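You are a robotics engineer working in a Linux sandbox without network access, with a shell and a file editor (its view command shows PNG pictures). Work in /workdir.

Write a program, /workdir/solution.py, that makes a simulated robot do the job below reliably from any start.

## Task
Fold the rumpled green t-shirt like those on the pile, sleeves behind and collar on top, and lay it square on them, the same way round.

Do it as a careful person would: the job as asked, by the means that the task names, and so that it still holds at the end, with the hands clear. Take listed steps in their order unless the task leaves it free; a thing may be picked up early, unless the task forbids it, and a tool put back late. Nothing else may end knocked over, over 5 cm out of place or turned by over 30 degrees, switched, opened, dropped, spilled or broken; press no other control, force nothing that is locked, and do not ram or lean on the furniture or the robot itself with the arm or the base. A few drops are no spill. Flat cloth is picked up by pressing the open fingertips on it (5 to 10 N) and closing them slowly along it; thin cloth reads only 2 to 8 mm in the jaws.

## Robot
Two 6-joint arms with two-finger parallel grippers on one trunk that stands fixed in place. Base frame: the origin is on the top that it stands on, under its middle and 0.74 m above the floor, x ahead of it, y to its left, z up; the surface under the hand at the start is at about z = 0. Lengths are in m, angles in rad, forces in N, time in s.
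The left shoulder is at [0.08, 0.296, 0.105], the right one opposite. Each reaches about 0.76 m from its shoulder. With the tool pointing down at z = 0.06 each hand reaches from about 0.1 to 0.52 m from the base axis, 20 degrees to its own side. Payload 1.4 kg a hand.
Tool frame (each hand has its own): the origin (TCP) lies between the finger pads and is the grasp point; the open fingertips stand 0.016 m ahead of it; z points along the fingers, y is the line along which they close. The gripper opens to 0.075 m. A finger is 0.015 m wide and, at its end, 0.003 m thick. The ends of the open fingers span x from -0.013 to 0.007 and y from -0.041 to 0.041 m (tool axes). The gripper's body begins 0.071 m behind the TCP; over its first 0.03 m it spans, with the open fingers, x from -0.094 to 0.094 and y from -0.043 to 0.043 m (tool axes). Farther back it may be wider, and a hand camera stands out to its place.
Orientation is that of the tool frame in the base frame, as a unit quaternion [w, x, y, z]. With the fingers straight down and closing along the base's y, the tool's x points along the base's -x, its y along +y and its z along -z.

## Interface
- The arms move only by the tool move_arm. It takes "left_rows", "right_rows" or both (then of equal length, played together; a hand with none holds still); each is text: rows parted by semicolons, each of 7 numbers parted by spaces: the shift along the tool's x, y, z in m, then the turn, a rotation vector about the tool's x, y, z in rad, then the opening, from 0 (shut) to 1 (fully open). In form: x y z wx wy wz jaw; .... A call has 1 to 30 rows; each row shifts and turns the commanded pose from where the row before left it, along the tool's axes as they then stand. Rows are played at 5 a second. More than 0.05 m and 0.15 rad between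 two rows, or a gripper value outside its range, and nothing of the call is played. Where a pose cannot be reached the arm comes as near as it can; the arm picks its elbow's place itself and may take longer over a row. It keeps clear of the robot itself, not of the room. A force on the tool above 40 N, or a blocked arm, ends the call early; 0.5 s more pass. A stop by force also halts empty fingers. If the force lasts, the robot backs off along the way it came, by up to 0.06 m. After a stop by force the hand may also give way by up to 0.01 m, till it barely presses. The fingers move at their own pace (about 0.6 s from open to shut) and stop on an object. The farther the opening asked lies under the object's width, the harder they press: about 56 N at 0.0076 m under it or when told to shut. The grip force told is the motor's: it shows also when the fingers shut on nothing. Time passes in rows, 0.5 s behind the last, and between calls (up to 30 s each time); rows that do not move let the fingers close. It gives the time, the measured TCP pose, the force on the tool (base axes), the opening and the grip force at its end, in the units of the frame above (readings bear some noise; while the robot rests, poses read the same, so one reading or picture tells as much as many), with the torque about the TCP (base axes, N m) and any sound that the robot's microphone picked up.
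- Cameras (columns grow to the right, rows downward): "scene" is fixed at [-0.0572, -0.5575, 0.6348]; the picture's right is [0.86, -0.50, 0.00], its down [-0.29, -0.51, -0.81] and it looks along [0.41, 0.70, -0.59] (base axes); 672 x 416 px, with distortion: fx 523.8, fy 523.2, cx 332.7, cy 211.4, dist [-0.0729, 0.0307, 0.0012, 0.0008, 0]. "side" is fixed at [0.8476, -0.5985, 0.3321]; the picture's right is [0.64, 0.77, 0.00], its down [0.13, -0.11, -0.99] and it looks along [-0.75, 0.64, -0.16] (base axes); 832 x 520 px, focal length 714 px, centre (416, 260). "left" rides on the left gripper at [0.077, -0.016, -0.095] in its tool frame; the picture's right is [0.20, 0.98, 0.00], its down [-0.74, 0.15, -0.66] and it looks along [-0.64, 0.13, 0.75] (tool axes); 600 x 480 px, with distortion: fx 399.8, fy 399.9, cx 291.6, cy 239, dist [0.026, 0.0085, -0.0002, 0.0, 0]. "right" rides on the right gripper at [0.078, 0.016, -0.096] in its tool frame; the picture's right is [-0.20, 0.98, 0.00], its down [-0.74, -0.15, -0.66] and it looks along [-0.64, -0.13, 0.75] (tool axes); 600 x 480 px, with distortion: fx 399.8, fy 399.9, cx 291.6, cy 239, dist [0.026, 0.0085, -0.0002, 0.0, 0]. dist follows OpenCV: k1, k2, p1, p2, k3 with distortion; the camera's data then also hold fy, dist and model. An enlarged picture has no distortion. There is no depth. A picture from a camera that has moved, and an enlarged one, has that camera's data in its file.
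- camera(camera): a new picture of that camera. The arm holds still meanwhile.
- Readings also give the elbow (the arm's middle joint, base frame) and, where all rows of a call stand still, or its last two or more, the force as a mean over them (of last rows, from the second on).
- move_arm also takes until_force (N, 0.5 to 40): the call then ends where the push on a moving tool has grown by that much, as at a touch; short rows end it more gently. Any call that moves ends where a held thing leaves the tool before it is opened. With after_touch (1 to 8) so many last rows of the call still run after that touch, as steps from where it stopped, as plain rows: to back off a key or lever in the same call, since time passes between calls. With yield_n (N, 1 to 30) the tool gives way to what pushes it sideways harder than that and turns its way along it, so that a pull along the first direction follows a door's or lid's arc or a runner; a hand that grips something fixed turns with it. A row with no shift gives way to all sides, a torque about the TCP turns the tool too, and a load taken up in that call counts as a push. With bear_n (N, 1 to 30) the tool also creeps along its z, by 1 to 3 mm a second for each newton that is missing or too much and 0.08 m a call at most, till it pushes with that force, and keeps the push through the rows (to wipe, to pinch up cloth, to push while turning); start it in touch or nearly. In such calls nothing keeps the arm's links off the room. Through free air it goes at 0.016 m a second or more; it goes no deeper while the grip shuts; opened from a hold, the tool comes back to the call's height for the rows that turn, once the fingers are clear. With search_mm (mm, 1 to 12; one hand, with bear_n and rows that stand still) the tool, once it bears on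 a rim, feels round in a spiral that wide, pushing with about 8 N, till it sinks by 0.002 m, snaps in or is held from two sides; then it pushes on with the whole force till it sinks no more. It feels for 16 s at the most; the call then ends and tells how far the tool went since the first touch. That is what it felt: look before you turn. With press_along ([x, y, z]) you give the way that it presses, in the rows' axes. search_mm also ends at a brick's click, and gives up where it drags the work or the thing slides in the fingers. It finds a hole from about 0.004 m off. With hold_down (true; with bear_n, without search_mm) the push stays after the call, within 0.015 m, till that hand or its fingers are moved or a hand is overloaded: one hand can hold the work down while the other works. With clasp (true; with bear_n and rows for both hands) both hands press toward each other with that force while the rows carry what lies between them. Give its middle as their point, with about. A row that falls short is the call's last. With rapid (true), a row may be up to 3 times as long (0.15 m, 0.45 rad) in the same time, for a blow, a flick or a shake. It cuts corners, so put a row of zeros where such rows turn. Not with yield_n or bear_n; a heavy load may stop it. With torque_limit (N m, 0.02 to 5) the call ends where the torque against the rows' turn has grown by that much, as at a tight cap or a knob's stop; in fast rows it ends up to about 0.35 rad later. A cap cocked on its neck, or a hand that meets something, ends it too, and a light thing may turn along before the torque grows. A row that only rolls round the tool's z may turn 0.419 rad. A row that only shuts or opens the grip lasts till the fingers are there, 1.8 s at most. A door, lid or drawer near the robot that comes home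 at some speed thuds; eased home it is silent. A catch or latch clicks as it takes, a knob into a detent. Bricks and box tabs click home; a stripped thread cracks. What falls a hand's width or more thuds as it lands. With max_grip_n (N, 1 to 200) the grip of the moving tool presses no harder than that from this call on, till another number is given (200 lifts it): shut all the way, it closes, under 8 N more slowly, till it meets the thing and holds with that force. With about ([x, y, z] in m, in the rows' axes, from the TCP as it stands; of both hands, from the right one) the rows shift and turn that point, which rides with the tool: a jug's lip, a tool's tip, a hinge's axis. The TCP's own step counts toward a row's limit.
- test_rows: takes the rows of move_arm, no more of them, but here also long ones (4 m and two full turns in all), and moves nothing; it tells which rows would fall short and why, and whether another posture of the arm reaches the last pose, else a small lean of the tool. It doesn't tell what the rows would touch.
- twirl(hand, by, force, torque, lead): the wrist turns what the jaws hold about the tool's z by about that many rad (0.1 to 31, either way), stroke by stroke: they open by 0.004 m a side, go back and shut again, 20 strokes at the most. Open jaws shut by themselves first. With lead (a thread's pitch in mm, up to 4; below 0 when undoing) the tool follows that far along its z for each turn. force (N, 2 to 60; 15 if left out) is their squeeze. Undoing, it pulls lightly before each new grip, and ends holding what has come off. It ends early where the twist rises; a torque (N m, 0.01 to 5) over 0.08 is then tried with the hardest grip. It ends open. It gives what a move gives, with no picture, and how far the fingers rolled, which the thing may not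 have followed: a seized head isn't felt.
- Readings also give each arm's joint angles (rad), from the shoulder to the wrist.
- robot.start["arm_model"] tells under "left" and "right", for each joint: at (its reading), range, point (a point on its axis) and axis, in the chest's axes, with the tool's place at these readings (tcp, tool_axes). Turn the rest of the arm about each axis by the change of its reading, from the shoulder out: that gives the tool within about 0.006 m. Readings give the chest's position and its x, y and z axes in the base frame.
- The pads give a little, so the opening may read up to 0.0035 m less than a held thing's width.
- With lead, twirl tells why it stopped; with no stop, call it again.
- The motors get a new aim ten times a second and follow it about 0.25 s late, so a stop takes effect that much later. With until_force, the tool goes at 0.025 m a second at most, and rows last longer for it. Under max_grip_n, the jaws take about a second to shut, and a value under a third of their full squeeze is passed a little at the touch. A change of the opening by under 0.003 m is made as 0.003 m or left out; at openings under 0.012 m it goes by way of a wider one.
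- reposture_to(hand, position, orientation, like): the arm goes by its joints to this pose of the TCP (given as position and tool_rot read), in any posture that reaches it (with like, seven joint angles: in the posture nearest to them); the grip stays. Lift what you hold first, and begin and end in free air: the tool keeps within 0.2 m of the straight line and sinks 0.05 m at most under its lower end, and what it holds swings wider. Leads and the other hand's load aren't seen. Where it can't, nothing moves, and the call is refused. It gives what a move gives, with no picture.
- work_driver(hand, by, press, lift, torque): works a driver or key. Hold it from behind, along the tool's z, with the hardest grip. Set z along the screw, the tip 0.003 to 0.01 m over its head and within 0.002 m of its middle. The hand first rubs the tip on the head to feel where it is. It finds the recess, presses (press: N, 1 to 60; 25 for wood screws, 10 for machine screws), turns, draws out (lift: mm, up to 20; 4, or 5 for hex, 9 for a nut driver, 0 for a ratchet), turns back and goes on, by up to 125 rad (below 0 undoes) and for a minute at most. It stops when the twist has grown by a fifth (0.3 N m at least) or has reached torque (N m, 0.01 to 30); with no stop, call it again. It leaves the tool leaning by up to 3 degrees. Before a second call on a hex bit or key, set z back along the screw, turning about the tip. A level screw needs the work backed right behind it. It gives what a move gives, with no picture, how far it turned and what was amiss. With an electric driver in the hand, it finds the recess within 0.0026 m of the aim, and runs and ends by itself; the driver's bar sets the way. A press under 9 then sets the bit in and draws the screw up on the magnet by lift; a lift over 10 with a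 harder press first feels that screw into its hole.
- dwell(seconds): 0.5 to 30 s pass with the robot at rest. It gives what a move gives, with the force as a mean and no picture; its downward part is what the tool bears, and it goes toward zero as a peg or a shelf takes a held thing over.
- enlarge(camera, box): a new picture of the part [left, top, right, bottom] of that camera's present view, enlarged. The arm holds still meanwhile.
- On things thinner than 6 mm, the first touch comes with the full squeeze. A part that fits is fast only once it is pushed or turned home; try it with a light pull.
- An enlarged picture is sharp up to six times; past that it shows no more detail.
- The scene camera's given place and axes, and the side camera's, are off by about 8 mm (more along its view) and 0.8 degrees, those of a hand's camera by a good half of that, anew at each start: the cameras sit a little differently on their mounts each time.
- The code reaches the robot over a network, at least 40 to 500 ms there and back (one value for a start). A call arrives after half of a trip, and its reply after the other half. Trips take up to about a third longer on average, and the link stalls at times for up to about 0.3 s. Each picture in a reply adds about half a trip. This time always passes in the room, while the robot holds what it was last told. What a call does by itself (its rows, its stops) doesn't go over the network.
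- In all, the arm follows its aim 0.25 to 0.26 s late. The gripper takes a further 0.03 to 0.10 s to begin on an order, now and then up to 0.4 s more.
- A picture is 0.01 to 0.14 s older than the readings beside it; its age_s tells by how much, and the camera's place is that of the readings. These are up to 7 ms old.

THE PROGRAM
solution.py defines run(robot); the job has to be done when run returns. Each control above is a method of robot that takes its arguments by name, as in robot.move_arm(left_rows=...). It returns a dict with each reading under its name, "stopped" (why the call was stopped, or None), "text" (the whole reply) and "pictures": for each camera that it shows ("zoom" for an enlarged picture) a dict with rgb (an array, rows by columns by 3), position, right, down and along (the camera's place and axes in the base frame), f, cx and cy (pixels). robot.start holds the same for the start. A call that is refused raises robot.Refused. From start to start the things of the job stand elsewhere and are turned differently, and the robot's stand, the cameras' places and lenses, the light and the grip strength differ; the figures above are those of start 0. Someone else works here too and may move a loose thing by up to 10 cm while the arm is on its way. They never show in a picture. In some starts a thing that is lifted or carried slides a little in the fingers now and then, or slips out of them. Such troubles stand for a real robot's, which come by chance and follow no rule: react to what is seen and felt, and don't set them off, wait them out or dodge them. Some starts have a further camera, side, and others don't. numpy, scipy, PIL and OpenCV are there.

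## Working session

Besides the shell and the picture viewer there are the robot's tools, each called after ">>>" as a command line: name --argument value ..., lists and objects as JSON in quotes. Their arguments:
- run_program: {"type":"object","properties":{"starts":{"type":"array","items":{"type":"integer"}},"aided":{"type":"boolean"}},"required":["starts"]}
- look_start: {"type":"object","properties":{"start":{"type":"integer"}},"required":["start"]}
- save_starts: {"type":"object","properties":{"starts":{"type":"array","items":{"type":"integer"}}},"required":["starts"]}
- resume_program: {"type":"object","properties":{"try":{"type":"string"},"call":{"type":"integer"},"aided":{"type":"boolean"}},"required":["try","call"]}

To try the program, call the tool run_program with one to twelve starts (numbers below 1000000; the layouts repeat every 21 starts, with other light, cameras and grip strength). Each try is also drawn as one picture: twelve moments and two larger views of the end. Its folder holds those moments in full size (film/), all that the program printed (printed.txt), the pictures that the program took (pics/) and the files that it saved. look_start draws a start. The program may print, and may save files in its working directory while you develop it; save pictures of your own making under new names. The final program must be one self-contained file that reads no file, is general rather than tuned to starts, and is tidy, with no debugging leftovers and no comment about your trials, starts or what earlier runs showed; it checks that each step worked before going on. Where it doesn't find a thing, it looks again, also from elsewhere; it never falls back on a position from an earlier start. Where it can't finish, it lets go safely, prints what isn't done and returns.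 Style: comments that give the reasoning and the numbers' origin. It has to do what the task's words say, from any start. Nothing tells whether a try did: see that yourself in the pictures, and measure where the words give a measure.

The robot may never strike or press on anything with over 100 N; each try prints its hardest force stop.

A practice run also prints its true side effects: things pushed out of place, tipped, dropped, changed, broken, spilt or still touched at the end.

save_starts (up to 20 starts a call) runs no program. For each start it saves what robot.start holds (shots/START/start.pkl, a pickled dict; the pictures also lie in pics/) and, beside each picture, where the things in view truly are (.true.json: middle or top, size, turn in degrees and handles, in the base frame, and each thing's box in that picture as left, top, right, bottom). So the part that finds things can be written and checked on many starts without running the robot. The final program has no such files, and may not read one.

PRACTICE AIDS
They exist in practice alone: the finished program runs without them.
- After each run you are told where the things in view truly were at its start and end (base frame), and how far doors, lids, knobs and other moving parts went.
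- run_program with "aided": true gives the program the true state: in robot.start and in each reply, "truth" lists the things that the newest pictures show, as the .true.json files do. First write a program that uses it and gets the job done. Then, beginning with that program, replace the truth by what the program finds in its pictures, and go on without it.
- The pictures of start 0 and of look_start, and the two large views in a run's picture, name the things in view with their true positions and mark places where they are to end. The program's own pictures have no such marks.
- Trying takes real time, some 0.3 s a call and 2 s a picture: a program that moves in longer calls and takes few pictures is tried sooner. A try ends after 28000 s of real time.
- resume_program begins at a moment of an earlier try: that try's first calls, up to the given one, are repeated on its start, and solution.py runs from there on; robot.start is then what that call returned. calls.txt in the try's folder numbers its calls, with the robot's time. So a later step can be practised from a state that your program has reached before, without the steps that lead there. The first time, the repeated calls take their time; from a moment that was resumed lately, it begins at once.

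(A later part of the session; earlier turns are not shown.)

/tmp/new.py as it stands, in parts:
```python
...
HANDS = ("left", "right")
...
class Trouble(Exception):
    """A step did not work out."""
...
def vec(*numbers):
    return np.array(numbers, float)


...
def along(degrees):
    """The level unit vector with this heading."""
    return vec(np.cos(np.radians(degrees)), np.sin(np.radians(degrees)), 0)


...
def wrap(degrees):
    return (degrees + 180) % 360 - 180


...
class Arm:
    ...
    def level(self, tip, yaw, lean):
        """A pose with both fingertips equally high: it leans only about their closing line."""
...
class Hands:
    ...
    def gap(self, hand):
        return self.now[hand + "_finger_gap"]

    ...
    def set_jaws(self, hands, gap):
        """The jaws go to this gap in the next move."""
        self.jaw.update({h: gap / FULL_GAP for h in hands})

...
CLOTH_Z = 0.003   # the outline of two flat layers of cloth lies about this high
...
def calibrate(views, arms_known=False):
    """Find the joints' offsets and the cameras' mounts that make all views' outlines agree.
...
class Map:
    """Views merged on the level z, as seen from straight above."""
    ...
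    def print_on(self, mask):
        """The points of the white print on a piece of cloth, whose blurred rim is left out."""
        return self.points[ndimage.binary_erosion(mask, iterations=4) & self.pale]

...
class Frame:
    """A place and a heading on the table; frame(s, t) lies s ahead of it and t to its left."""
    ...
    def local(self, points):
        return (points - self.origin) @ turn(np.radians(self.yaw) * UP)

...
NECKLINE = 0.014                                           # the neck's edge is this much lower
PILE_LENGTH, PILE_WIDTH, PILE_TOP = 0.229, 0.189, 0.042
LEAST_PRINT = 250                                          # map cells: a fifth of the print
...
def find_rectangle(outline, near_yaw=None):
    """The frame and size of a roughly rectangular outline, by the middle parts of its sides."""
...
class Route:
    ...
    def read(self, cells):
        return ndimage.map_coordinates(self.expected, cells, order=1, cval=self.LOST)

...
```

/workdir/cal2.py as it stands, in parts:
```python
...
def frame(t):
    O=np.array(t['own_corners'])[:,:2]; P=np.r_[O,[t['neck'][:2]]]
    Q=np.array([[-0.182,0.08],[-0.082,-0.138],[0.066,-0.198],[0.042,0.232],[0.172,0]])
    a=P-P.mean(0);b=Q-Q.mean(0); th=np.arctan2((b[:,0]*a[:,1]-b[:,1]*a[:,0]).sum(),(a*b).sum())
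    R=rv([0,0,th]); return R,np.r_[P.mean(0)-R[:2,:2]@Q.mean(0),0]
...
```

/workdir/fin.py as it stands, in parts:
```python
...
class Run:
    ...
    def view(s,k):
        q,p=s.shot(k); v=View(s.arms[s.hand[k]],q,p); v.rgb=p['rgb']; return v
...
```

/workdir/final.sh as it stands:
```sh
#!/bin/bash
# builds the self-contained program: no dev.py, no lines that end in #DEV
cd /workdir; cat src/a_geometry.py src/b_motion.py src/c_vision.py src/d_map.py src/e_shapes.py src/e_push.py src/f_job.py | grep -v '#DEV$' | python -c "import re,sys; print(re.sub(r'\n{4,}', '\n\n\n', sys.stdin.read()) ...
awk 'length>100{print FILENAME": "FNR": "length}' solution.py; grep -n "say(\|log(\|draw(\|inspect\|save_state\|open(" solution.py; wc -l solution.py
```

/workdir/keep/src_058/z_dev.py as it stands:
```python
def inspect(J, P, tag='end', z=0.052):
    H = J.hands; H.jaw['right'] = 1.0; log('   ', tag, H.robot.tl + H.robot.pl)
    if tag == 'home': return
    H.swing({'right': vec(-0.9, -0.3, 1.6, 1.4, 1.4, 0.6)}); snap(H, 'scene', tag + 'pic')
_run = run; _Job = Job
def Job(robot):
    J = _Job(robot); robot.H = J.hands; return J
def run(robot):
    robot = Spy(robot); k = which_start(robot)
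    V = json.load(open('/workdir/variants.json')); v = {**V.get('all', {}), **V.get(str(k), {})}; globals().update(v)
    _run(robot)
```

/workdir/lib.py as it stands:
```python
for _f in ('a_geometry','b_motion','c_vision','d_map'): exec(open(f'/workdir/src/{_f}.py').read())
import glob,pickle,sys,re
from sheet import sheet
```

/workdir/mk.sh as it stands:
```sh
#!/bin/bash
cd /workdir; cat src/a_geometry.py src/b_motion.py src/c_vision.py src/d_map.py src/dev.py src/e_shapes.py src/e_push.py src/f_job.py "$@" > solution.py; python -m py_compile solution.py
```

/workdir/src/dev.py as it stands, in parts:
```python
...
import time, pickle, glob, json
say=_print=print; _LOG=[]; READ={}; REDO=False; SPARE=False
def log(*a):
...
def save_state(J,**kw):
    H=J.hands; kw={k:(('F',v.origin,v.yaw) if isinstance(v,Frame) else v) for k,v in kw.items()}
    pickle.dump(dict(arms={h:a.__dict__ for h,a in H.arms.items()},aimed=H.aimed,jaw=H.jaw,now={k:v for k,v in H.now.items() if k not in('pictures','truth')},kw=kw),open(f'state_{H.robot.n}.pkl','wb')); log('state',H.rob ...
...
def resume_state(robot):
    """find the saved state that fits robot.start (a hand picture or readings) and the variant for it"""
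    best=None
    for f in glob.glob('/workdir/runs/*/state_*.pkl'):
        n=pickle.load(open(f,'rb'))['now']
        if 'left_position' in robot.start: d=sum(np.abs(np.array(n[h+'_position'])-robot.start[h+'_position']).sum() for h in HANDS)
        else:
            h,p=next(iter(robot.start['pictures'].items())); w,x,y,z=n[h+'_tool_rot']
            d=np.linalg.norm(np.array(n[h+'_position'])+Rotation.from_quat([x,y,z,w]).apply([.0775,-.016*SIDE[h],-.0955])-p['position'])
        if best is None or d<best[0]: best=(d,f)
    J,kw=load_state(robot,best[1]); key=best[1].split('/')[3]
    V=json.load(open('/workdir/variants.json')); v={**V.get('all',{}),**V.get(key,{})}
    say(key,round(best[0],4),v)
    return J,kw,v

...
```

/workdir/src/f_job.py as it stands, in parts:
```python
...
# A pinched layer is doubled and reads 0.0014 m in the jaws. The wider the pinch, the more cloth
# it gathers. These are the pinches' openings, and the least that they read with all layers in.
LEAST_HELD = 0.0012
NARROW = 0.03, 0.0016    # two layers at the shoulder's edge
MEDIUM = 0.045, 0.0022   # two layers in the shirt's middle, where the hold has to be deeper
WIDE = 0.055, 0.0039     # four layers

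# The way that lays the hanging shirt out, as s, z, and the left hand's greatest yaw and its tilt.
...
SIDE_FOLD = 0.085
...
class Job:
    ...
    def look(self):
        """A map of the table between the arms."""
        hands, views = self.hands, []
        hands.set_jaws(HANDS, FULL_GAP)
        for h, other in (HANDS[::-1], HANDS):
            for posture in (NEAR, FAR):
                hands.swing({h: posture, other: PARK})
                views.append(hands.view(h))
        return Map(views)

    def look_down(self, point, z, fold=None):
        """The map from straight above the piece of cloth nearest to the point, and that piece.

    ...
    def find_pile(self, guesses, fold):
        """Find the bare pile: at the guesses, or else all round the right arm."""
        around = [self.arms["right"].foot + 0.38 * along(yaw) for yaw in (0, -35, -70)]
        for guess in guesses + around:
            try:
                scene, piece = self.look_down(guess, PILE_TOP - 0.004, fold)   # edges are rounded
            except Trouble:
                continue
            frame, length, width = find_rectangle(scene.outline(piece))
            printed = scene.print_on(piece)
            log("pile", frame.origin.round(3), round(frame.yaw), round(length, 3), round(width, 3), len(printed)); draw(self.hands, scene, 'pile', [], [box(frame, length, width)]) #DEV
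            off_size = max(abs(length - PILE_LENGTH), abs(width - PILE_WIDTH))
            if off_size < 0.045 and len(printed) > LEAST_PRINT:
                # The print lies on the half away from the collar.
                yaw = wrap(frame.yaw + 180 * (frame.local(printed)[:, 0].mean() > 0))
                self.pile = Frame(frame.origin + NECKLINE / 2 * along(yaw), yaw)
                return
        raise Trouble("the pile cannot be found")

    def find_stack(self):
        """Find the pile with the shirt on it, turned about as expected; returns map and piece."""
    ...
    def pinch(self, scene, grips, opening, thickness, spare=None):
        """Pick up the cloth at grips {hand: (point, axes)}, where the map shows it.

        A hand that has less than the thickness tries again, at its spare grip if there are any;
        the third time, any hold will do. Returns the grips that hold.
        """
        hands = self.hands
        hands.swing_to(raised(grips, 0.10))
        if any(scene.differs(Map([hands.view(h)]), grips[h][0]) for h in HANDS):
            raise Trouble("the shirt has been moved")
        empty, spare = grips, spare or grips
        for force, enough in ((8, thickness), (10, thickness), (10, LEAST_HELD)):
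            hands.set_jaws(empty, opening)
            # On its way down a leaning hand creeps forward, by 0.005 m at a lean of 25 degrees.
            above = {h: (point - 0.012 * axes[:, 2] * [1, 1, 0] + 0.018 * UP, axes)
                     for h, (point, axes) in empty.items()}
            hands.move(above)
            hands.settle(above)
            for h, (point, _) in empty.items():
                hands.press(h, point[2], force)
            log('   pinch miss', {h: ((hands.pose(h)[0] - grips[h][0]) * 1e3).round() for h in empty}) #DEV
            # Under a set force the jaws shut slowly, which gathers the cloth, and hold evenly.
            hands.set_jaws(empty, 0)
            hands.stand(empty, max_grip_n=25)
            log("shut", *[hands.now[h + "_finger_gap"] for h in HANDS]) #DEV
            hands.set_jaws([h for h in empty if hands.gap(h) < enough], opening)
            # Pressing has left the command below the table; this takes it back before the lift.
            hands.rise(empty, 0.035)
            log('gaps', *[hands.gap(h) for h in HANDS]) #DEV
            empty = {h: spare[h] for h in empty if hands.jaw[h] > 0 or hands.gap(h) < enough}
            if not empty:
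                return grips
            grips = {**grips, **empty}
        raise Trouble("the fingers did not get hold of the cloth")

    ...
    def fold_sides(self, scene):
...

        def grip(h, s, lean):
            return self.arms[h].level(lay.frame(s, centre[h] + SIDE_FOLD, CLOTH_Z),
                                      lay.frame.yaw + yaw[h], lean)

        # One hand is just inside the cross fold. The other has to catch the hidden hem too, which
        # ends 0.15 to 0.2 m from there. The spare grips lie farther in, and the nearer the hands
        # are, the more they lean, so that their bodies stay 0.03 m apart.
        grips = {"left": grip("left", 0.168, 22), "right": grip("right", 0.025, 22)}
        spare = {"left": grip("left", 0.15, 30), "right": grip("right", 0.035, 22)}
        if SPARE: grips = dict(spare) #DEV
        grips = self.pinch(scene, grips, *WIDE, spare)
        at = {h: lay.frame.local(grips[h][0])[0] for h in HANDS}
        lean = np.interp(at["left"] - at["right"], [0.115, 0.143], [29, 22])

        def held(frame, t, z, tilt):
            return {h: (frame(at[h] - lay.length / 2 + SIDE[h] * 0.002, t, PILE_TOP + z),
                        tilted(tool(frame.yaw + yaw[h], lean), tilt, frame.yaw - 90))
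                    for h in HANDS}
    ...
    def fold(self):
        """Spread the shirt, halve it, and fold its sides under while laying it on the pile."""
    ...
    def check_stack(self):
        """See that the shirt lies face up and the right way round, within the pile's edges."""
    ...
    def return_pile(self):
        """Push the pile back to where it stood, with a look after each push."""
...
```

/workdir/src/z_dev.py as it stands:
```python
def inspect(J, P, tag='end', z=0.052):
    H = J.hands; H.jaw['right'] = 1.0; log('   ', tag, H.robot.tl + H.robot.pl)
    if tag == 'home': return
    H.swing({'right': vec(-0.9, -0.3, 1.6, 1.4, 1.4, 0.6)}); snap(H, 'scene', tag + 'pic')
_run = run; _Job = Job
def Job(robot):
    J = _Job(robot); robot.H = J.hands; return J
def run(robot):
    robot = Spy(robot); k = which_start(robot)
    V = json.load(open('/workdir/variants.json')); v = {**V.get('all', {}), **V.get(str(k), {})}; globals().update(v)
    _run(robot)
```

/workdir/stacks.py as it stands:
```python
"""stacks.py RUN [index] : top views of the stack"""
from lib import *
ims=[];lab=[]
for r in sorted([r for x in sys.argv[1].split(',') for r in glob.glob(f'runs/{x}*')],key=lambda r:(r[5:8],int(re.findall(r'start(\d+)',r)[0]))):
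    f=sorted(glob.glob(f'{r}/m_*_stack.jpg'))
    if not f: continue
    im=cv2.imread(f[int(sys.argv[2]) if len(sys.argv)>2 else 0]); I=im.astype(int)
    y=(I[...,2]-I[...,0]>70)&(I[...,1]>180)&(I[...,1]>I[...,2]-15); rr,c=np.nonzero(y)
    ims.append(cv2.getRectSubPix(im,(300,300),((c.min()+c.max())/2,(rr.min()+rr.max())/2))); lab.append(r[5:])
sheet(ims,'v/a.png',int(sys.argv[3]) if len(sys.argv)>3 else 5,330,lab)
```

```bash
cd /workdir && python - <<'E'
p='src/f_job.py'; s=open(p).read()
def rep(a,b):
    global s
    assert s.count(a)==1,a; s=s.replace(a,b)
rep('''# it gathers. These are the pinches' openings, and the least that they read with all layers in.
LEAST_HELD = 0.0012
NARROW = 0.03, 0.0016    # two layers at the shoulder's edge
MEDIUM = 0.045, 0.0022   # two layers in the shirt's middle, where the hold has to be deeper
WIDE = 0.055, 0.0039     # four layers
''','''# it gathers. These are the pinches' openings, and the least that the left and right jaws may read.
LEAST_HELD = 0.0012
NARROW = 0.03, (0.0016, 0.0016)    # two layers at the shoulder's edge
MEDIUM = 0.045, (0.0022, 0.0022)   # two layers in the shirt's middle, where the hold is deeper
WIDE = 0.055, (0.0039, 0.0022)     # four layers; beside the cross fold, two carry the others
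''')
rep('''                views.append(hands.view(h))
        return Map(views)

    def look_down''','''                views.append(hands.view(h))
        calibrate(views, arms_known=True)
        return Map(views)

    def look_down''')
rep('''                # The print lies on the half away from the collar.
                yaw = wrap(frame.yaw + 180 * (frame.local(printed)[:, 0].mean() > 0))
                self.pile = Frame(frame.origin + NECKLINE / 2 * along(yaw), yaw)
''','''                # The print lies on the half away from the collar, and on the top piece's middle
                # line, which the outline does not show if the lower piece stands out.
                s, t, _ = frame.local(printed).mean(0)
                yaw = frame.yaw + 180 * (s > 0)
                self.pile = Frame(frame(0, t) + NECKLINE / 2 * along(yaw), yaw)
''')
rep('''        A hand that has less than the thickness tries again,''','''        A hand that has less than its thickness tries again,''')
rep('''        for force, enough in ((8, thickness), (10, thickness), (10, LEAST_HELD)):
''','''        for force, least in ((8, thickness), (10, thickness), (10, (LEAST_HELD, LEAST_HELD))):
            enough = dict(zip(HANDS, least))
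            if force == 8 and opening > 0.05: enough.update(FORCE) #DEV
''')
rep("hands.gap(h) < enough], opening)","hands.gap(h) < enough[h]], opening)")
rep("hands.gap(h) < enough}","hands.gap(h) < enough[h]}")
rep('''            hands.set_jaws(empty, opening)
''','''            hands.set_jaws(empty, opening)
            if opening > 0.05 and THIN: hands.set_jaws(['right'], THIN) #DEV
''')
open(p,'w').write(s)
p='src/dev.py'; s=open(p).read(); rep("SPARE=False","SPARE=False; FORCE={}; THIN=0"); open(p,'w').write(s)
E
grep -n "def find_stack" -A10 src/f_job.py; grep -n "def check_stack" -A18 src/f_job.py; grep -n "def pinch" -A36 src/f_job.py
```

```text
145:    def find_stack(self):
146-        """Find the pile with the shirt on it, turned about as expected; returns map and piece."""
147-        guess = self.pile
148-        scene, piece = self.look_down(guess.origin, PILE_TOP + 0.008)
149-        frame, length, width = find_rectangle(scene.outline(piece), guess.yaw)
150-        self.pile = Frame(frame(NECKLINE / 2), frame.yaw)
151-        log("stack", (self.pile.origin[:2] * 1e3).round(), round(frame.yaw), round(length, 3), round(width, 3), self.hands.robot.pl); draw(self.hands, scene, 'stack', [], [box(guess)]) #DEV
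152-        return scene, piece
153-
154-    # ------------------------------------------------------------ handling cloth
155-
458:    def check_stack(self):
459-        """See that the shirt lies face up and the right way round, within the pile's edges."""
460-        pile = self.pile
461-        scene, piece = self.find_stack()
462-        s, t, _ = pile.local(scene.outline(piece)).T
463-        printed = pile.local(scene.print_on(piece))
464-        say('over', *[round(x * 1e3) for x in (s.min(), s.max(), t.min(), t.max())], len(printed), (printed.mean(0) * 1e3).round()) #DEV
465-        inspect(self, pile, 'pat') #DEV
466-        save_state(self, pile=self.pile, home=self.home) #DEV
467-        # 0.025 m are allowed, and the raised top looks up to 0.01 m larger than it is.
468-        if np.abs(s).max() > PILE_LENGTH / 2 + 0.035 or np.abs(t).max() > PILE_WIDTH / 2 + 0.035:
469-            raise Trouble("it overhangs the pile")
470-        if len(printed) < LEAST_PRINT or printed[:, 0].mean() > 0:
471-            raise Trouble("its print does not show where the pile's did")
472-
473-    def return_pile(self):
474-        """Push the pile back to where it stood, with a look after each push."""
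475-        if self.home is None:
476-            return
156:    def pinch(self, scene, grips, opening, thickness, spare=None):
157-        """Pick up the cloth at grips {hand: (point, axes)}, where the map shows it.
158-
159-        A hand that has less than its thickness tries again, at its spare grip if there are any;
160-        the third time, any hold will do. Returns the grips that hold.
161-        """
162-        hands = self.hands
163-        hands.swing_to(raised(grips, 0.10))
164-        if any(scene.differs(Map([hands.view(h)]), grips[h][0]) for h in HANDS):
165-            raise Trouble("the shirt has been moved")
166-        empty, spare = grips, spare or grips
167-        for force, least in ((8, thickness), (10, thickness), (10, (LEAST_HELD, LEAST_HELD))):
168-            enough = dict(zip(HANDS, least))
169-            if force == 8 and opening > 0.05: enough.update(FORCE) #DEV
170-            hands.set_jaws(empty, opening)
171-            if opening > 0.05 and THIN: hands.set_jaws(['right'], THIN) #DEV
172-            # On its way down a leaning hand creeps forward, by 0.005 m at a lean of 25 degrees.
173-            above = {h: (point - 0.012 * axes[:, 2] * [1, 1, 0] + 0.018 * UP, axes)
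174-                     for h, (point, axes) in empty.items()}
175-            hands.move(above)
176-            hands.settle(above)
177-            for h, (point, _) in empty.items():
178-                hands.press(h, point[2], force)
179-            log('   pinch miss', {h: ((hands.pose(h)[0] - grips[h][0]) * 1e3).round() for h in empty}) #DEV
180-            # Under a set force the jaws shut slowly, which gathers the cloth, and hold evenly.
181-            hands.set_jaws(empty, 0)
182-            hands.stand(empty, max_grip_n=25)
183-            log("shut", *[hands.now[h + "_finger_gap"] for h in HANDS]) #DEV
184-            hands.set_jaws([h for h in empty if hands.gap(h) < enough[h]], opening)
185-            # Pressing has left the command below the table; this takes it back before the lift.
186-            hands.rise(empty, 0.035)
187-            log('gaps', *[hands.gap(h) for h in HANDS]) #DEV
188-            empty = {h: spare[h] for h in empty if hands.jaw[h] > 0 or hands.gap(h) < enough[h]}
189-            if not empty:
190-                return grips
191-            grips = {**grips, **empty}
192-        raise Trouble("the fingers did not get hold of the cloth")
```

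```bash
cd /workdir && python - <<'E'
import json
p='src/f_job.py'; s=open(p).read()
a=s.index('    def check_stack(self):'); b=s.index('    def return_pile(self):')
s=s[:a]+'''    def check_stack(self):
        """See that the shirt lies neatly, by the task's measures, and the right way round."""
        pile, wanted = self.pile, vec(PILE_LENGTH, PILE_WIDTH)
        scene, piece = self.find_stack()
        outline, printed = scene.outline(piece), pile.local(scene.print_on(piece))
        own, length, width = find_rectangle(outline, pile.yaw)
        size = vec(length, width)
        s, t, _ = pile.local(outline).T #DEV
        say('over', *[round(x * 1e3) for x in (s.min(), s.max(), t.min(), t.max())], 'size', (size * 1e3).round(), 'out', ((np.abs(own.local(outline)[:, :2]) - size / 2).max(0) * 1e3).round(), (printed.mean(0) * 1e3).round()) #DEV
        inspect(self, pile, 'pat') #DEV
        save_state(self, pile=self.pile, home=self.home) #DEV
        if np.abs(size - wanted).max() > 0.025:
            raise Trouble("it is not of the pile's size")
        if (np.abs(pile.local(outline)[:, :2]) - wanted / 2).max() > 0.025:
            raise Trouble("it overhangs the pile")
        if (np.abs(own.local(outline)[:, :2]) - size / 2).max() > 0.015:
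            raise Trouble("a part of it sticks out")
        if len(printed) < LEAST_PRINT or printed[:, 0].mean() > 0:
            raise Trouble("its print does not show where the pile's did")

'''+s[b:]
s=s.replace('''        if self.home is None:
            return
''','''        if NOHOME: return #DEV
        if self.home is None:
            return
''')
open(p,'w').write(s)
p='src/dev.py'; s=open(p).read(); open(p,'w').write(s.replace("THIN=0","THIN=0; NOHOME=False"))
V={'all':{'NOHOME':True}}
for k in (42001,42002,42005,42007): V[str(k)]={'FORCE':{'left':0.02}}
for k in (42003,42008,42011): V[str(k)]={'FORCE':{'right':0.02}}
for k in (42004,42006,42009,42010): V[str(k)]={'THIN':0.033}
json.dump(V,open('variants.json','w'))
E
./mk.sh src/z_dev.py
```

```text
(no output)
```

>>> run_program --starts '[42000,42001,42002,42003,42004,42005,42006,42007,42008,42009,42010,42011]' --aided true

```text
start 42000: the program ran to its end; ended at 302 s after 153 calls; force stops 0; side effects: tee pile was pushed out of place; picture: runs/064_start42000/film.png
truly, at the start (base frame, m): green t-shirt middle [0.252, 0.024, 0.009], its own corners (two of the hem, then the upper outer ends) [[0.054, 0.009, 0.002], [0.245, -0.136, 0.002], [0.403, -0.12, 0.002], [0.18, 0.248, 0.003]], the middle of its top edge [0.404, 0.105, 0.002], 64% lying open; folded green t-shirt middle [0.506, -0.296, 0.031], turned -44.0 degrees; folded green t-shirt middle [0.519, -0.294, 0.01], turned -46.0 degrees
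truly, at the end (base frame, m): green t-shirt middle [0.385, -0.223, 0.054], its own corners (two of the hem, then the upper outer ends) [[0.373, -0.149, 0.053], [0.394, -0.154, 0.043], [0.356, -0.214, 0.042], [0.428, -0.179, 0.057]], the middle of its top edge [0.408, -0.117, 0.044], 26% lying open; folded green t-shirt middle [0.392, -0.204, 0.031], turned -8.0 degrees; folded green t-shirt middle [0.403, -0.199, 0.01], turned -11.0 degrees
flat 0.0011 0.432 [ 0.285 -0.011  0.003]
half 0.0044 0.228 0.006 0.0118
over -140 100 -88 95 size [225. 178.] out [8. 6.] [-56.  -2.  50.]
Not done: the shirt is not folded neatly on the pile: it overhangs the pile

start 42001: the program ran to its end; ended at 298 s after 149 calls; force stops 0; side effects: tee pile was pushed out of place; picture: runs/064_start42001/film.png
truly, at the start (base frame, m): green t-shirt middle [0.238, 0.058, 0.009], its own corners (two of the hem, then the upper outer ends) [[0.043, 0.021, 0.002], [0.248, -0.102, 0.002], [0.404, -0.069, 0.002], [0.142, 0.273, 0.003]], the middle of its top edge [0.38, 0.155, 0.002], 63% lying open; folded green t-shirt middle [0.506, -0.296, 0.031], turned -44.0 degrees; folded green t-shirt middle [0.519, -0.294, 0.01], turned -46.0 degrees
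truly, at the end (base frame, m): green t-shirt middle [0.377, -0.223, 0.053], its own corners (two of the hem, then the upper outer ends) [[0.387, -0.143, 0.047], [0.421, -0.149, 0.043], [0.354, -0.186, 0.043], [0.404, -0.208, 0.057]], the middle of its top edge [0.371, -0.108, 0.043], 28% lying open; folded green t-shirt middle [0.394, -0.216, 0.031], turned -8.0 degrees; folded green t-shirt middle [0.404, -0.21, 0.01], turned -10.0 degrees
flat 0.0018 0.425 [ 0.279 -0.014  0.003]
half 0.0048 0.23 -0.004 0.0117
over -121 113 -90 110 size [216. 195.] out [8. 6.] [-40.  25.  50.]

start 42002: the program ran to its end; ended at 389 s after 179 calls; force stops 0; side effects: tee pile was pushed out of place; picture: runs/064_start42002/film.png
truly, at the start (base frame, m): green t-shirt middle [0.291, -0.058, 0.009], its own corners (two of the hem, then the upper outer ends) [[0.174, 0.104, 0.002], [0.151, -0.135, 0.002], [0.247, -0.262, 0.002], [0.444, 0.121, 0.003]], the middle of its top edge [0.44, -0.145, 0.002], 63% lying open; folded green t-shirt middle [0.248, -0.467, 0.031], turned -89.0 degrees; folded green t-shirt middle [0.259, -0.474, 0.01], turned -91.0 degrees
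truly, at the end (base frame, m): green t-shirt middle [0.368, -0.235, 0.055], its own corners (two of the hem, then the upper outer ends) [[0.365, -0.148, 0.043], [0.414, -0.165, 0.043], [0.366, -0.192, 0.043], [0.405, -0.222, 0.066]], the middle of its top edge [0.376, -0.12, 0.043], 27% lying open; folded green t-shirt middle [0.379, -0.233, 0.031], turned -14.0 degrees; folded green t-shirt middle [0.391, -0.226, 0.01], turned -17.0 degrees
flat 0.0015 0.434 [ 0.28  -0.003  0.003]
half 0.0034 0.234 0.0 0.0125
over -120 117 -89 108 size [219. 186.] out [ 9. 10.] [-40.   8.  50.]

start 42003: the program ran to its end; ended at 349 s after 168 calls; force stops 0; side effects: tee pile was pushed out of place; picture: runs/064_start42003/film.png
truly, at the start (base frame, m): green t-shirt middle [0.274, -0.023, 0.009], its own corners (two of the hem, then the upper outer ends) [[0.162, 0.141, 0.002], [0.131, -0.097, 0.002], [0.224, -0.226, 0.002], [0.432, 0.151, 0.003]], the middle of its top edge [0.42, -0.115, 0.002], 64% lying open; folded green t-shirt middle [0.298, -0.417, 0.031], turned -89.0 degrees; folded green t-shirt middle [0.309, -0.424, 0.01], turned -91.0 degrees
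truly, at the end (base frame, m): green t-shirt middle [0.381, -0.247, 0.054], its own corners (two of the hem, then the upper outer ends) [[0.393, -0.153, 0.043], [0.394, -0.177, 0.046], [0.397, -0.238, 0.043], [0.421, -0.231, 0.062]], the middle of its top edge [0.423, -0.141, 0.044], 28% lying open; folded green t-shirt middle [0.389, -0.236, 0.031], turned -18.0 degrees; folded green t-shirt middle [0.399, -0.23, 0.01], turned -21.0 degrees
flat 0.0025 0.427 [0.282 0.007 0.003]
half 0.0048 0.23 -0.002 0.0126
over -129 107 -98 106 size [220. 197.] out [8. 5.] [-43.  17.  50.]

start 42004: the program ran to its end; ended at 324 s after 153 calls; force stops 0; side effects: tee pile was pushed out of place; picture: runs/064_start42004/film.png
truly, at the start (base frame, m): green t-shirt middle [0.243, 0.03, 0.009], its own corners (two of the hem, then the upper outer ends) [[0.047, 0.069, 0.002], [0.193, -0.122, 0.002], [0.349, -0.15, 0.002], [0.233, 0.265, 0.003]], the middle of its top edge [0.41, 0.068, 0.002], 63% lying open; folded green t-shirt middle [0.541, -0.331, 0.031], turned -44.0 degrees; folded green t-shirt middle [0.554, -0.329, 0.01], turned -46.0 degrees
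truly, at the end (base frame, m): green t-shirt middle [0.369, -0.217, 0.055], its own corners (two of the hem, then the upper outer ends) [[0.381, -0.146, 0.056], [0.379, -0.129, 0.043], [0.331, -0.176, 0.043], [0.401, -0.189, 0.066]], the middle of its top edge [0.387, -0.114, 0.043], 25% lying open; folded green t-shirt middle [0.371, -0.219, 0.031], turned -9.0 degrees; folded green t-shirt middle [0.385, -0.214, 0.01], turned -12.0 degrees
flat 0.0019 0.419 [ 0.28  -0.001  0.003]
half 0.0037 0.231 -0.006 0.0112
over -119 119 -91 90 size [220. 173.] out [9. 7.] [-35.  -3.  50.]

start 42005: the program ran to its end; ended at 364 s after 155 calls; force stops 0; side effects: tee pile was pushed out of place; picture: runs/064_start42005/film.png
truly, at the start (base frame, m): green t-shirt middle [0.228, -0.015, 0.009], its own corners (two of the hem, then the upper outer ends) [[0.035, -0.062, 0.002], [0.247, -0.174, 0.002], [0.401, -0.133, 0.002], [0.121, 0.195, 0.003]], the middle of its top edge [0.365, 0.09, 0.002], 64% lying open; folded green t-shirt middle [0.506, -0.296, 0.031], turned -44.0 degrees; folded green t-shirt middle [0.519, -0.294, 0.01], turned -46.0 degrees
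truly, at the end (base frame, m): green t-shirt middle [0.369, -0.232, 0.053], its own corners (two of the hem, then the upper outer ends) [[0.386, -0.152, 0.051], [0.409, -0.159, 0.043], [0.384, -0.195, 0.043], [0.415, -0.223, 0.057]], the middle of its top edge [0.372, -0.117, 0.043], 29% lying open; folded green t-shirt middle [0.37, -0.224, 0.031], turned -10.0 degrees; folded green t-shirt middle [0.386, -0.218, 0.01], turned -13.0 degrees
flat 0.0014 0.429 [ 0.282 -0.011  0.003]
half 0.0055 0.235 -0.004 0.0123
over -121 111 -105 98 size [222. 196.] out [11.  4.] [-42.  13.  50.]

start 42006: the program ran to its end; ended at 305 s after 149 calls; force stops 0; side effects: tee pile was pushed out of place; picture: runs/064_start42006/film.png
truly, at the start (base frame, m): green t-shirt middle [0.289, 0.022, 0.009], its own corners (two of the hem, then the upper outer ends) [[0.09, 0.015, 0.002], [0.275, -0.137, 0.002], [0.434, -0.128, 0.002], [0.226, 0.249, 0.003]], the middle of its top edge [0.444, 0.097, 0.002], 64% lying open; folded green t-shirt middle [0.506, -0.296, 0.031], turned -44.0 degrees; folded green t-shirt middle [0.519, -0.294, 0.01], turned -46.0 degrees
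truly, at the end (base frame, m): green t-shirt middle [0.361, -0.214, 0.055], its own corners (two of the hem, then the upper outer ends) [[0.353, -0.14, 0.048], [0.363, -0.142, 0.043], [0.347, -0.172, 0.042], [0.38, -0.184, 0.054]], the middle of its top edge [0.379, -0.107, 0.043], 27% lying open; folded green t-shirt middle [0.372, -0.213, 0.031], turned -9.0 degrees; folded green t-shirt middle [0.383, -0.207, 0.01], turned -12.0 degrees
flat 0.0008 0.433 [ 0.284 -0.01   0.003]
half 0.0054 0.233 0.008 0.0105
over -124 114 -90 103 size [222. 186.] out [9. 5.] [-36.   4.  50.]

start 42007: the program ran to its end; ended at 332 s after 146 calls; force stops 0; side effects: tee pile was pushed out of place; picture: runs/064_start42007/film.png
truly, at the start (base frame, m): green t-shirt middle [0.238, 0.024, 0.009], its own corners (two of the hem, then the upper outer ends) [[0.043, 0.065, 0.002], [0.187, -0.127, 0.002], [0.343, -0.156, 0.002], [0.231, 0.26, 0.003]], the middle of its top edge [0.407, 0.06, 0.002], 64% lying open; folded green t-shirt middle [0.506, -0.296, 0.031], turned -44.0 degrees; folded green t-shirt middle [0.519, -0.294, 0.01], turned -46.0 degrees
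truly, at the end (base frame, m): green t-shirt middle [0.37, -0.23, 0.054], its own corners (two of the hem, then the upper outer ends) [[0.365, -0.143, 0.049], [0.402, -0.161, 0.049], [0.351, -0.183, 0.043], [0.419, -0.206, 0.058]], the middle of its top edge [0.367, -0.113, 0.043], 28% lying open; folded green t-shirt middle [0.385, -0.215, 0.031], turned -9.0 degrees; folded green t-shirt middle [0.396, -0.209, 0.01], turned -12.0 degrees
flat 0.001 0.435 [ 0.285 -0.009  0.003]
half 0.0055 0.235 0.002 0.0109
over -129 107 -91 109 size [222. 193.] out [8. 5.] [-44.  21.  50.]

start 42008: the program ran to its end; ended at 320 s after 157 calls; force stops 0; side effects: tee pile was pushed out of place; picture: runs/064_start42008/film.png
truly, at the start (base frame, m): green t-shirt middle [0.244, -0.036, 0.009], its own corners (two of the hem, then the upper outer ends) [[0.055, -0.098, 0.002], [0.275, -0.193, 0.002], [0.425, -0.14, 0.002], [0.119, 0.164, 0.003]], the middle of its top edge [0.371, 0.08, 0.002], 64% lying open; folded green t-shirt middle [0.506, -0.296, 0.031], turned -44.0 degrees; folded green t-shirt middle [0.519, -0.294, 0.01], turned -46.0 degrees
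truly, at the end (base frame, m): green t-shirt middle [0.376, -0.227, 0.052], its own corners (two of the hem, then the upper outer ends) [[0.376, -0.143, 0.043], [0.395, -0.157, 0.043], [0.355, -0.213, 0.043], [0.415, -0.205, 0.051]], the middle of its top edge [0.389, -0.11, 0.043], 30% lying open; folded green t-shirt middle [0.388, -0.215, 0.031], turned -8.0 degrees; folded green t-shirt middle [0.399, -0.21, 0.01], turned -11.0 degrees
flat 0.0011 0.419 [ 0.283 -0.006  0.003]
half 0.0041 0.228 0.004 0.0103
over -123 109 -97 110 size [222. 202.] out [8. 3.] [-42.  17.  50.]

start 42009: the program ran to its end; ended at 363 s after 169 calls; force stops 0; side effects: tee pile was pushed out of place; picture: runs/064_start42009/film.png
truly, at the start (base frame, m): green t-shirt middle [0.221, -0.092, 0.009], its own corners (two of the hem, then the upper outer ends) [[0.087, 0.056, 0.002], [0.09, -0.184, 0.002], [0.199, -0.3, 0.002], [0.354, 0.102, 0.003]], the middle of its top edge [0.378, -0.162, 0.002], 64% lying open
truly, at the end (base frame, m): green t-shirt middle [0.373, -0.226, 0.054], its own corners (two of the hem, then the upper outer ends) [[0.377, -0.158, 0.055], [0.385, -0.15, 0.044], [0.351, -0.175, 0.042], [0.404, -0.201, 0.053]], the middle of its top edge [0.398, -0.119, 0.04], 28% lying open; folded green t-shirt middle [0.374, -0.232, 0.031], turned -15.0 degrees; folded green t-shirt middle [0.392, -0.24, 0.01], turned -20.0 degrees
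flat 0.0019 0.425 [ 0.279 -0.008  0.003]
half 0.0053 0.227 0.0 0.0118
over -109 122 -101 100 size [219. 192.] out [8. 6.] [-24.  -4.  50.]

start 42010: the program ran to its end; ended at 377 s after 183 calls; force stops 0; side effects: tee pile was pushed out of place; picture: runs/064_start42010/film.png
truly, at the start (base frame, m): green t-shirt middle [0.291, 0.029, 0.009], its own corners (two of the hem, then the upper outer ends) [[0.136, 0.155, 0.002], [0.176, -0.082, 0.002], [0.302, -0.179, 0.002], [0.392, 0.242, 0.003]], the middle of its top edge [0.457, -0.016, 0.002], 64% lying open; folded green t-shirt middle [0.298, -0.417, 0.031], turned -89.0 degrees; folded green t-shirt middle [0.309, -0.424, 0.01], turned -91.0 degrees
truly, at the end (base frame, m): green t-shirt middle [0.364, -0.241, 0.055], its own corners (two of the hem, then the upper outer ends) [[0.382, -0.148, 0.043], [0.373, -0.176, 0.043], [0.335, -0.223, 0.043], [0.419, -0.211, 0.051]], the middle of its top edge [0.399, -0.133, 0.043], 25% lying open; folded green t-shirt middle [0.375, -0.238, 0.031], turned -16.0 degrees; folded green t-shirt middle [0.385, -0.232, 0.01], turned -19.0 degrees
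flat 0.0012 0.429 [ 0.28  -0.01   0.003]
half 0.0048 0.23 0.006 0.0114
over -112 113 -90 102 size [215. 181.] out [8. 6.] [-37.   5.  50.]

start 42011: the program ran to its end; ended at 352 s after 160 calls; force stops 0; side effects: tee pile was pushed out of place; picture: runs/064_start42011/film.png
truly, at the start (base frame, m): green t-shirt middle [0.269, -0.09, 0.009], its own corners (two of the hem, then the upper outer ends) [[0.076, -0.136, 0.002], [0.287, -0.249, 0.002], [0.441, -0.209, 0.002], [0.163, 0.12, 0.003]], the middle of its top edge [0.407, 0.014, 0.002], 64% lying open; folded green t-shirt middle [0.541, -0.331, 0.031], turned -44.0 degrees; folded green t-shirt middle [0.554, -0.329, 0.01], turned -46.0 degrees
truly, at the end (base frame, m): green t-shirt middle [0.362, -0.245, 0.053], its own corners (two of the hem, then the upper outer ends) [[0.334, -0.175, 0.053], [0.356, -0.202, 0.043], [0.344, -0.254, 0.042], [0.404, -0.203, 0.055]], the middle of its top edge [0.39, -0.133, 0.044], 29% lying open; folded green t-shirt middle [0.372, -0.224, 0.031], turned -10.0 degrees; folded green t-shirt middle [0.383, -0.218, 0.01], turned -13.0 degrees
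flat 0.0017 0.422 [ 0.283 -0.001  0.003]
half 0.0036 0.222 0.012 0.0093
over -146 99 -100 105 size [221. 198.] out [16.  5.] [-52.  13.  50.]
Not done: the shirt is not folded neatly on the pile: it overhangs the pile
```

```bash
cd /workdir && python stacks.py 064 0 6; for s in 42000 42001 42002 42003 42004 42005 42006 42007 42008 42009 42010 42011; do echo $s $(grep -h "^gaps" runs/064_start$s/log.txt | tail -n +3 | awk '{printf "%.1f/%.1f ", $2*1000,$3*1000}'); done; tail -52 runs/064_start42000/log.txt | head -36 | cut -c1-260
```

```text
42000 6.1/5.8
42001 54.8/5.8 7.0/5.8
42002 55.5/5.9 7.8/5.9
42003 6.2/54.7 6.2/7.0
42004 5.9/3.1
42005 54.8/5.5 6.7/5.5
42006 5.5/2.3
42007 54.5/5.7 6.7/5.7
42008 6.1/55.1 6.1/6.5
42009 5.7/54.9 5.7/55.2 5.7/2.1
42010 5.8/54.7 5.8/55.0 5.8/2.6
42011 6.9/55.2 6.9/6.2
[118] 4s t=199.2 n=1   | l [305 154  20] F[-1 -1  0] g55.0/0 | r [269   7  20] F[0 1 2] g54.1/0
[119] 7s t=200.6 n=4 {'bear_n': 8}  | l [305 154   8] F[1 0 3] g55.0/0
[120] 7s t=202.0 n=4 {'bear_n': 8}  | l [306 153   8] F[0 0 9] g55.0/0
[121] 9s t=203.4 n=4 {'bear_n': 8}  | r [271   8  12] F[-1 -1  4] g54.1/0
[122] 10s t=204.8 n=4 {'bear_n': 8}  | r [271   9  10] F[ 1 -1  9] g54.1/0
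   pinch miss {'left': array([2., 4., 4.]), 'right': array([ 2., -1.,  7.])}
[123] 28s t=208.8 n=1 {'max_grip_n': 25}  | l [307 151   8] F[0 0 8] g6.1/24 | r [276  15  11] F[-2 -1  7] g5.8/26
shut 0.0061 0.0058
[124] 8s t=209.6 n=1   | l [303 154  29] F[ 0 -1 -2] g6.1/24 | r [272  11  27] F[ 2  2 -3] g5.8/25
gaps 0.0061 0.0058
[125] 40s t=214.8 n=23   | l [ 319 -147  392] F[-1  5 -5] g5.8/23 | r [ 298 -297  395] F[ 0 -1  0] g5.1/23
[126] 18s t=217.4 n=10   | l [ 319 -147  392] F[ 0  3 -3] g5.8/23 | r [ 298 -299  394] F[ 1 -1  1] g5.1/22
[127] 30s t=220.9 n=14   | l [ 460 -172  218] F[-4  4 -1] g5.8/23 | r [ 434 -319  207] F[-3  1 -2] g5.1/23
[128] 40s t=224.1 n=13   | l [ 327 -155   61] F[ 3 -4  1] g5.8/23 | r [ 300 -296   73] F[ 1 -2  2] g5.1/22
[129] 52s t=229.7 n=1   | l [ 325 -156   62] F[ 2 -4  0] g21.8/0 | r [ 300 -295   71] F[-1  0  2] g22.2/0
[130] 11s t=231.7 n=7   | l [ 296 -145  182] F[-1  2 -2] g21.8/0 | r [ 276 -294  186] F[-1 -1 -1] g22.2/0
[131] 3s t=236.2 n=19   | l [256 305 306] F[0 0 0] g21.8/0
[132] 3s t=239.6 n=14   | r [ 434 -294  166] F[-6 -1 -4] g75.0/0
[133] 36s t=246.4 n=30   | r [ 406 -216  107] F[5 2 1] g75.0/0
[134] 38s t=252.9 n=30   | r [ 327 -166  106] F[ 0  0 -3] g75.0/0
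[135] 31s t=259.5 n=30   | r [ 390 -180   88] F[-4 -2 -2] g75.0/0
[136] 25s t=266.1 n=30   | r [ 463 -193   63] F[-1 -2 -3] g75.0/0
[137] 40s t=272.7 n=30   | r [ 434 -187   69] F[-3 -2 -2] g75.0/0
[138] 32s t=279.3 n=30   | r [ 319 -163   55] F[2 0 4] g75.0/0
[139] 31s t=285.8 n=30   | r [ 349 -168   54] F[-1 -1  3] g75.0/0
[140] 9s t=287.2 n=4   | r [ 346 -170  106] F[ 0 -2 -2] g75.0/0
[141] 1s t=288.2 n=2   | r [ 347 -171  165] F[-3 -2 -3] g75.0/0
[142] 3s t=291.8 n=15   | l [252 301 298] F[0 1 1] g74.9/0 | r [ 376 -216  308] F[3 0 4] g75.0/0
[144] 1s t=293.2 n=3   | l [253 302 298] F[ 0 -1  2] g74.9/0 | r [ 380 -261  273] F[ 0  1 -1] g75.0/0
stack [ 377. -232.] 77 0.225 0.178  pile [392, -204, -8.0]
    stack c [[311, -106, 62], [299, -304, 53], [441, -343, 62], [488, -131, 50]] own [[373, -149, 53], [394, -154, 43], [356, -214, 42], [428, -179, 57]] neck [408, -117, 44] open 0.26 top 0.073 mid [385, -223, 54] pile [392, -204, -8.0]
    pat c [[311, -106, 62], [299, -304, 53], [441, -343, 62], [488, -131, 50]] own [[373, -149, 53], [394, -154, 43], [356, -214, 42], [428, -179, 57]] neck [408, -117, 44] open 0.26 top 0.073 mid [385, -223, 54] pile [392, -204, -8.0]
[146] 3s t=296.2 n=11   | r [ 250 -450  240] F[ 2 -1  1] g75.0/0
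    patpic c [[311, -106, 62], [299, -304, 53], [441, -343, 62], [488, -131, 50]] own [[373, -149, 53], [394, -154, 43], [356, -214, 42], [428, -179, 57]] neck [408, -117, 44] open 0.26 top 0.073 mid [385, -223, 54] pile [392, -204, -8.0]
state 147
Traceback (most recent call last):
```

View /workdir/v/a.png

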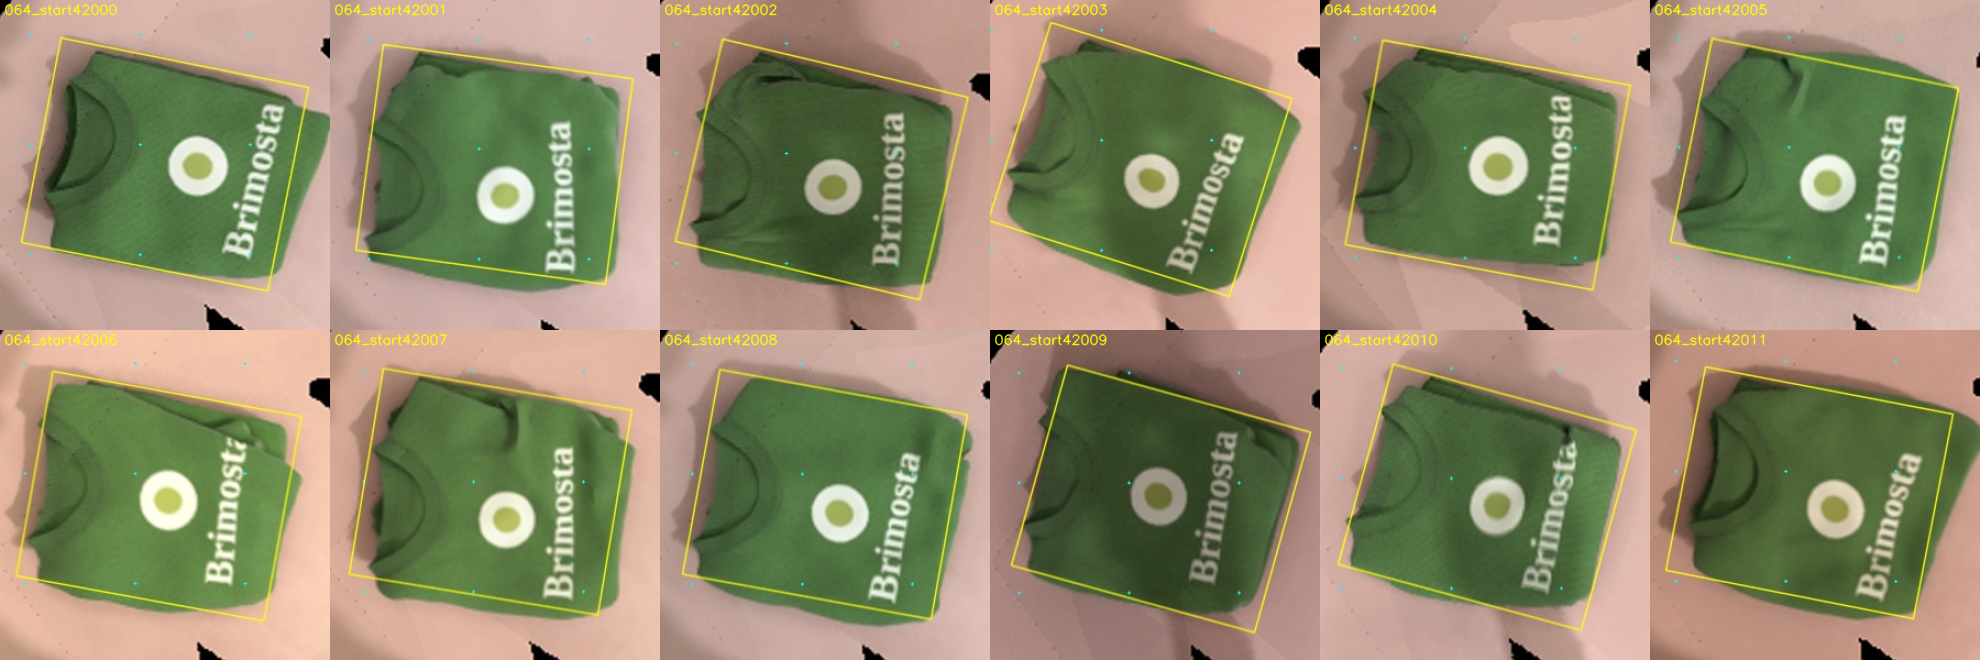

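```bash
cd /workdir && python - <<'E'
import json
p='src/f_job.py'; s=open(p).read()
def rep(a,b):
    global s
    assert s.count(a)==1,a; s=s.replace(a,b)
a=s.index('        def grip(h, s, lean):'); b=s.index('        if SPARE')
s=s[:a]+'''        def grip(h, s, lean, aside=0.0):
            return self.arms[h].level(lay.frame(s, centre[h] + SIDE_FOLD + aside, CLOTH_Z),
                                      lay.frame.yaw + yaw[h], lean)

        # One hand is just inside the cross fold. The other has to catch the hidden hem too, which
        # ends 0.15 to 0.2 m from there. The spare grips lie farther in, and the nearer the hands
        # are, the more they lean, so that their bodies stay 0.03 m apart. They also lie aside by
        # as much as a first pinch draws the cloth along: a quarter to a third of its opening.
        grips = {"left": grip("left", 0.168, 22), "right": grip("right", 0.025, 22)}
        spare = {"left": grip("left", 0.15, 30, 0.018), "right": grip("right", 0.03, 22, 0.013)}
'''+s[b:]
rep('''        if (np.abs(pile.local(outline)[:, :2]) - wanted / 2).max() > 0.025:
''','''        # A raised corner looks about 0.005 m farther out than it is.
        if (np.abs(pile.local(outline)[:, :2]) - wanted / 2).max() > 0.025 + 0.005:
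''')
open(p,'w').write(s)
V={'all':{'NOHOME':True}}
for k in (42001,42002,42005,42007): V[str(k)]={'FORCE':{'left':0.02}}
for k in (42008,42011): V[str(k)]={'FORCE':{'right':0.02}}
json.dump(V,open('variants.json','w'))
E
./mk.sh src/z_dev.py; grep -n "np.interp(at" src/f_job.py
```

```text
289:        lean = np.interp(at["left"] - at["right"], [0.115, 0.143], [29, 22])
```

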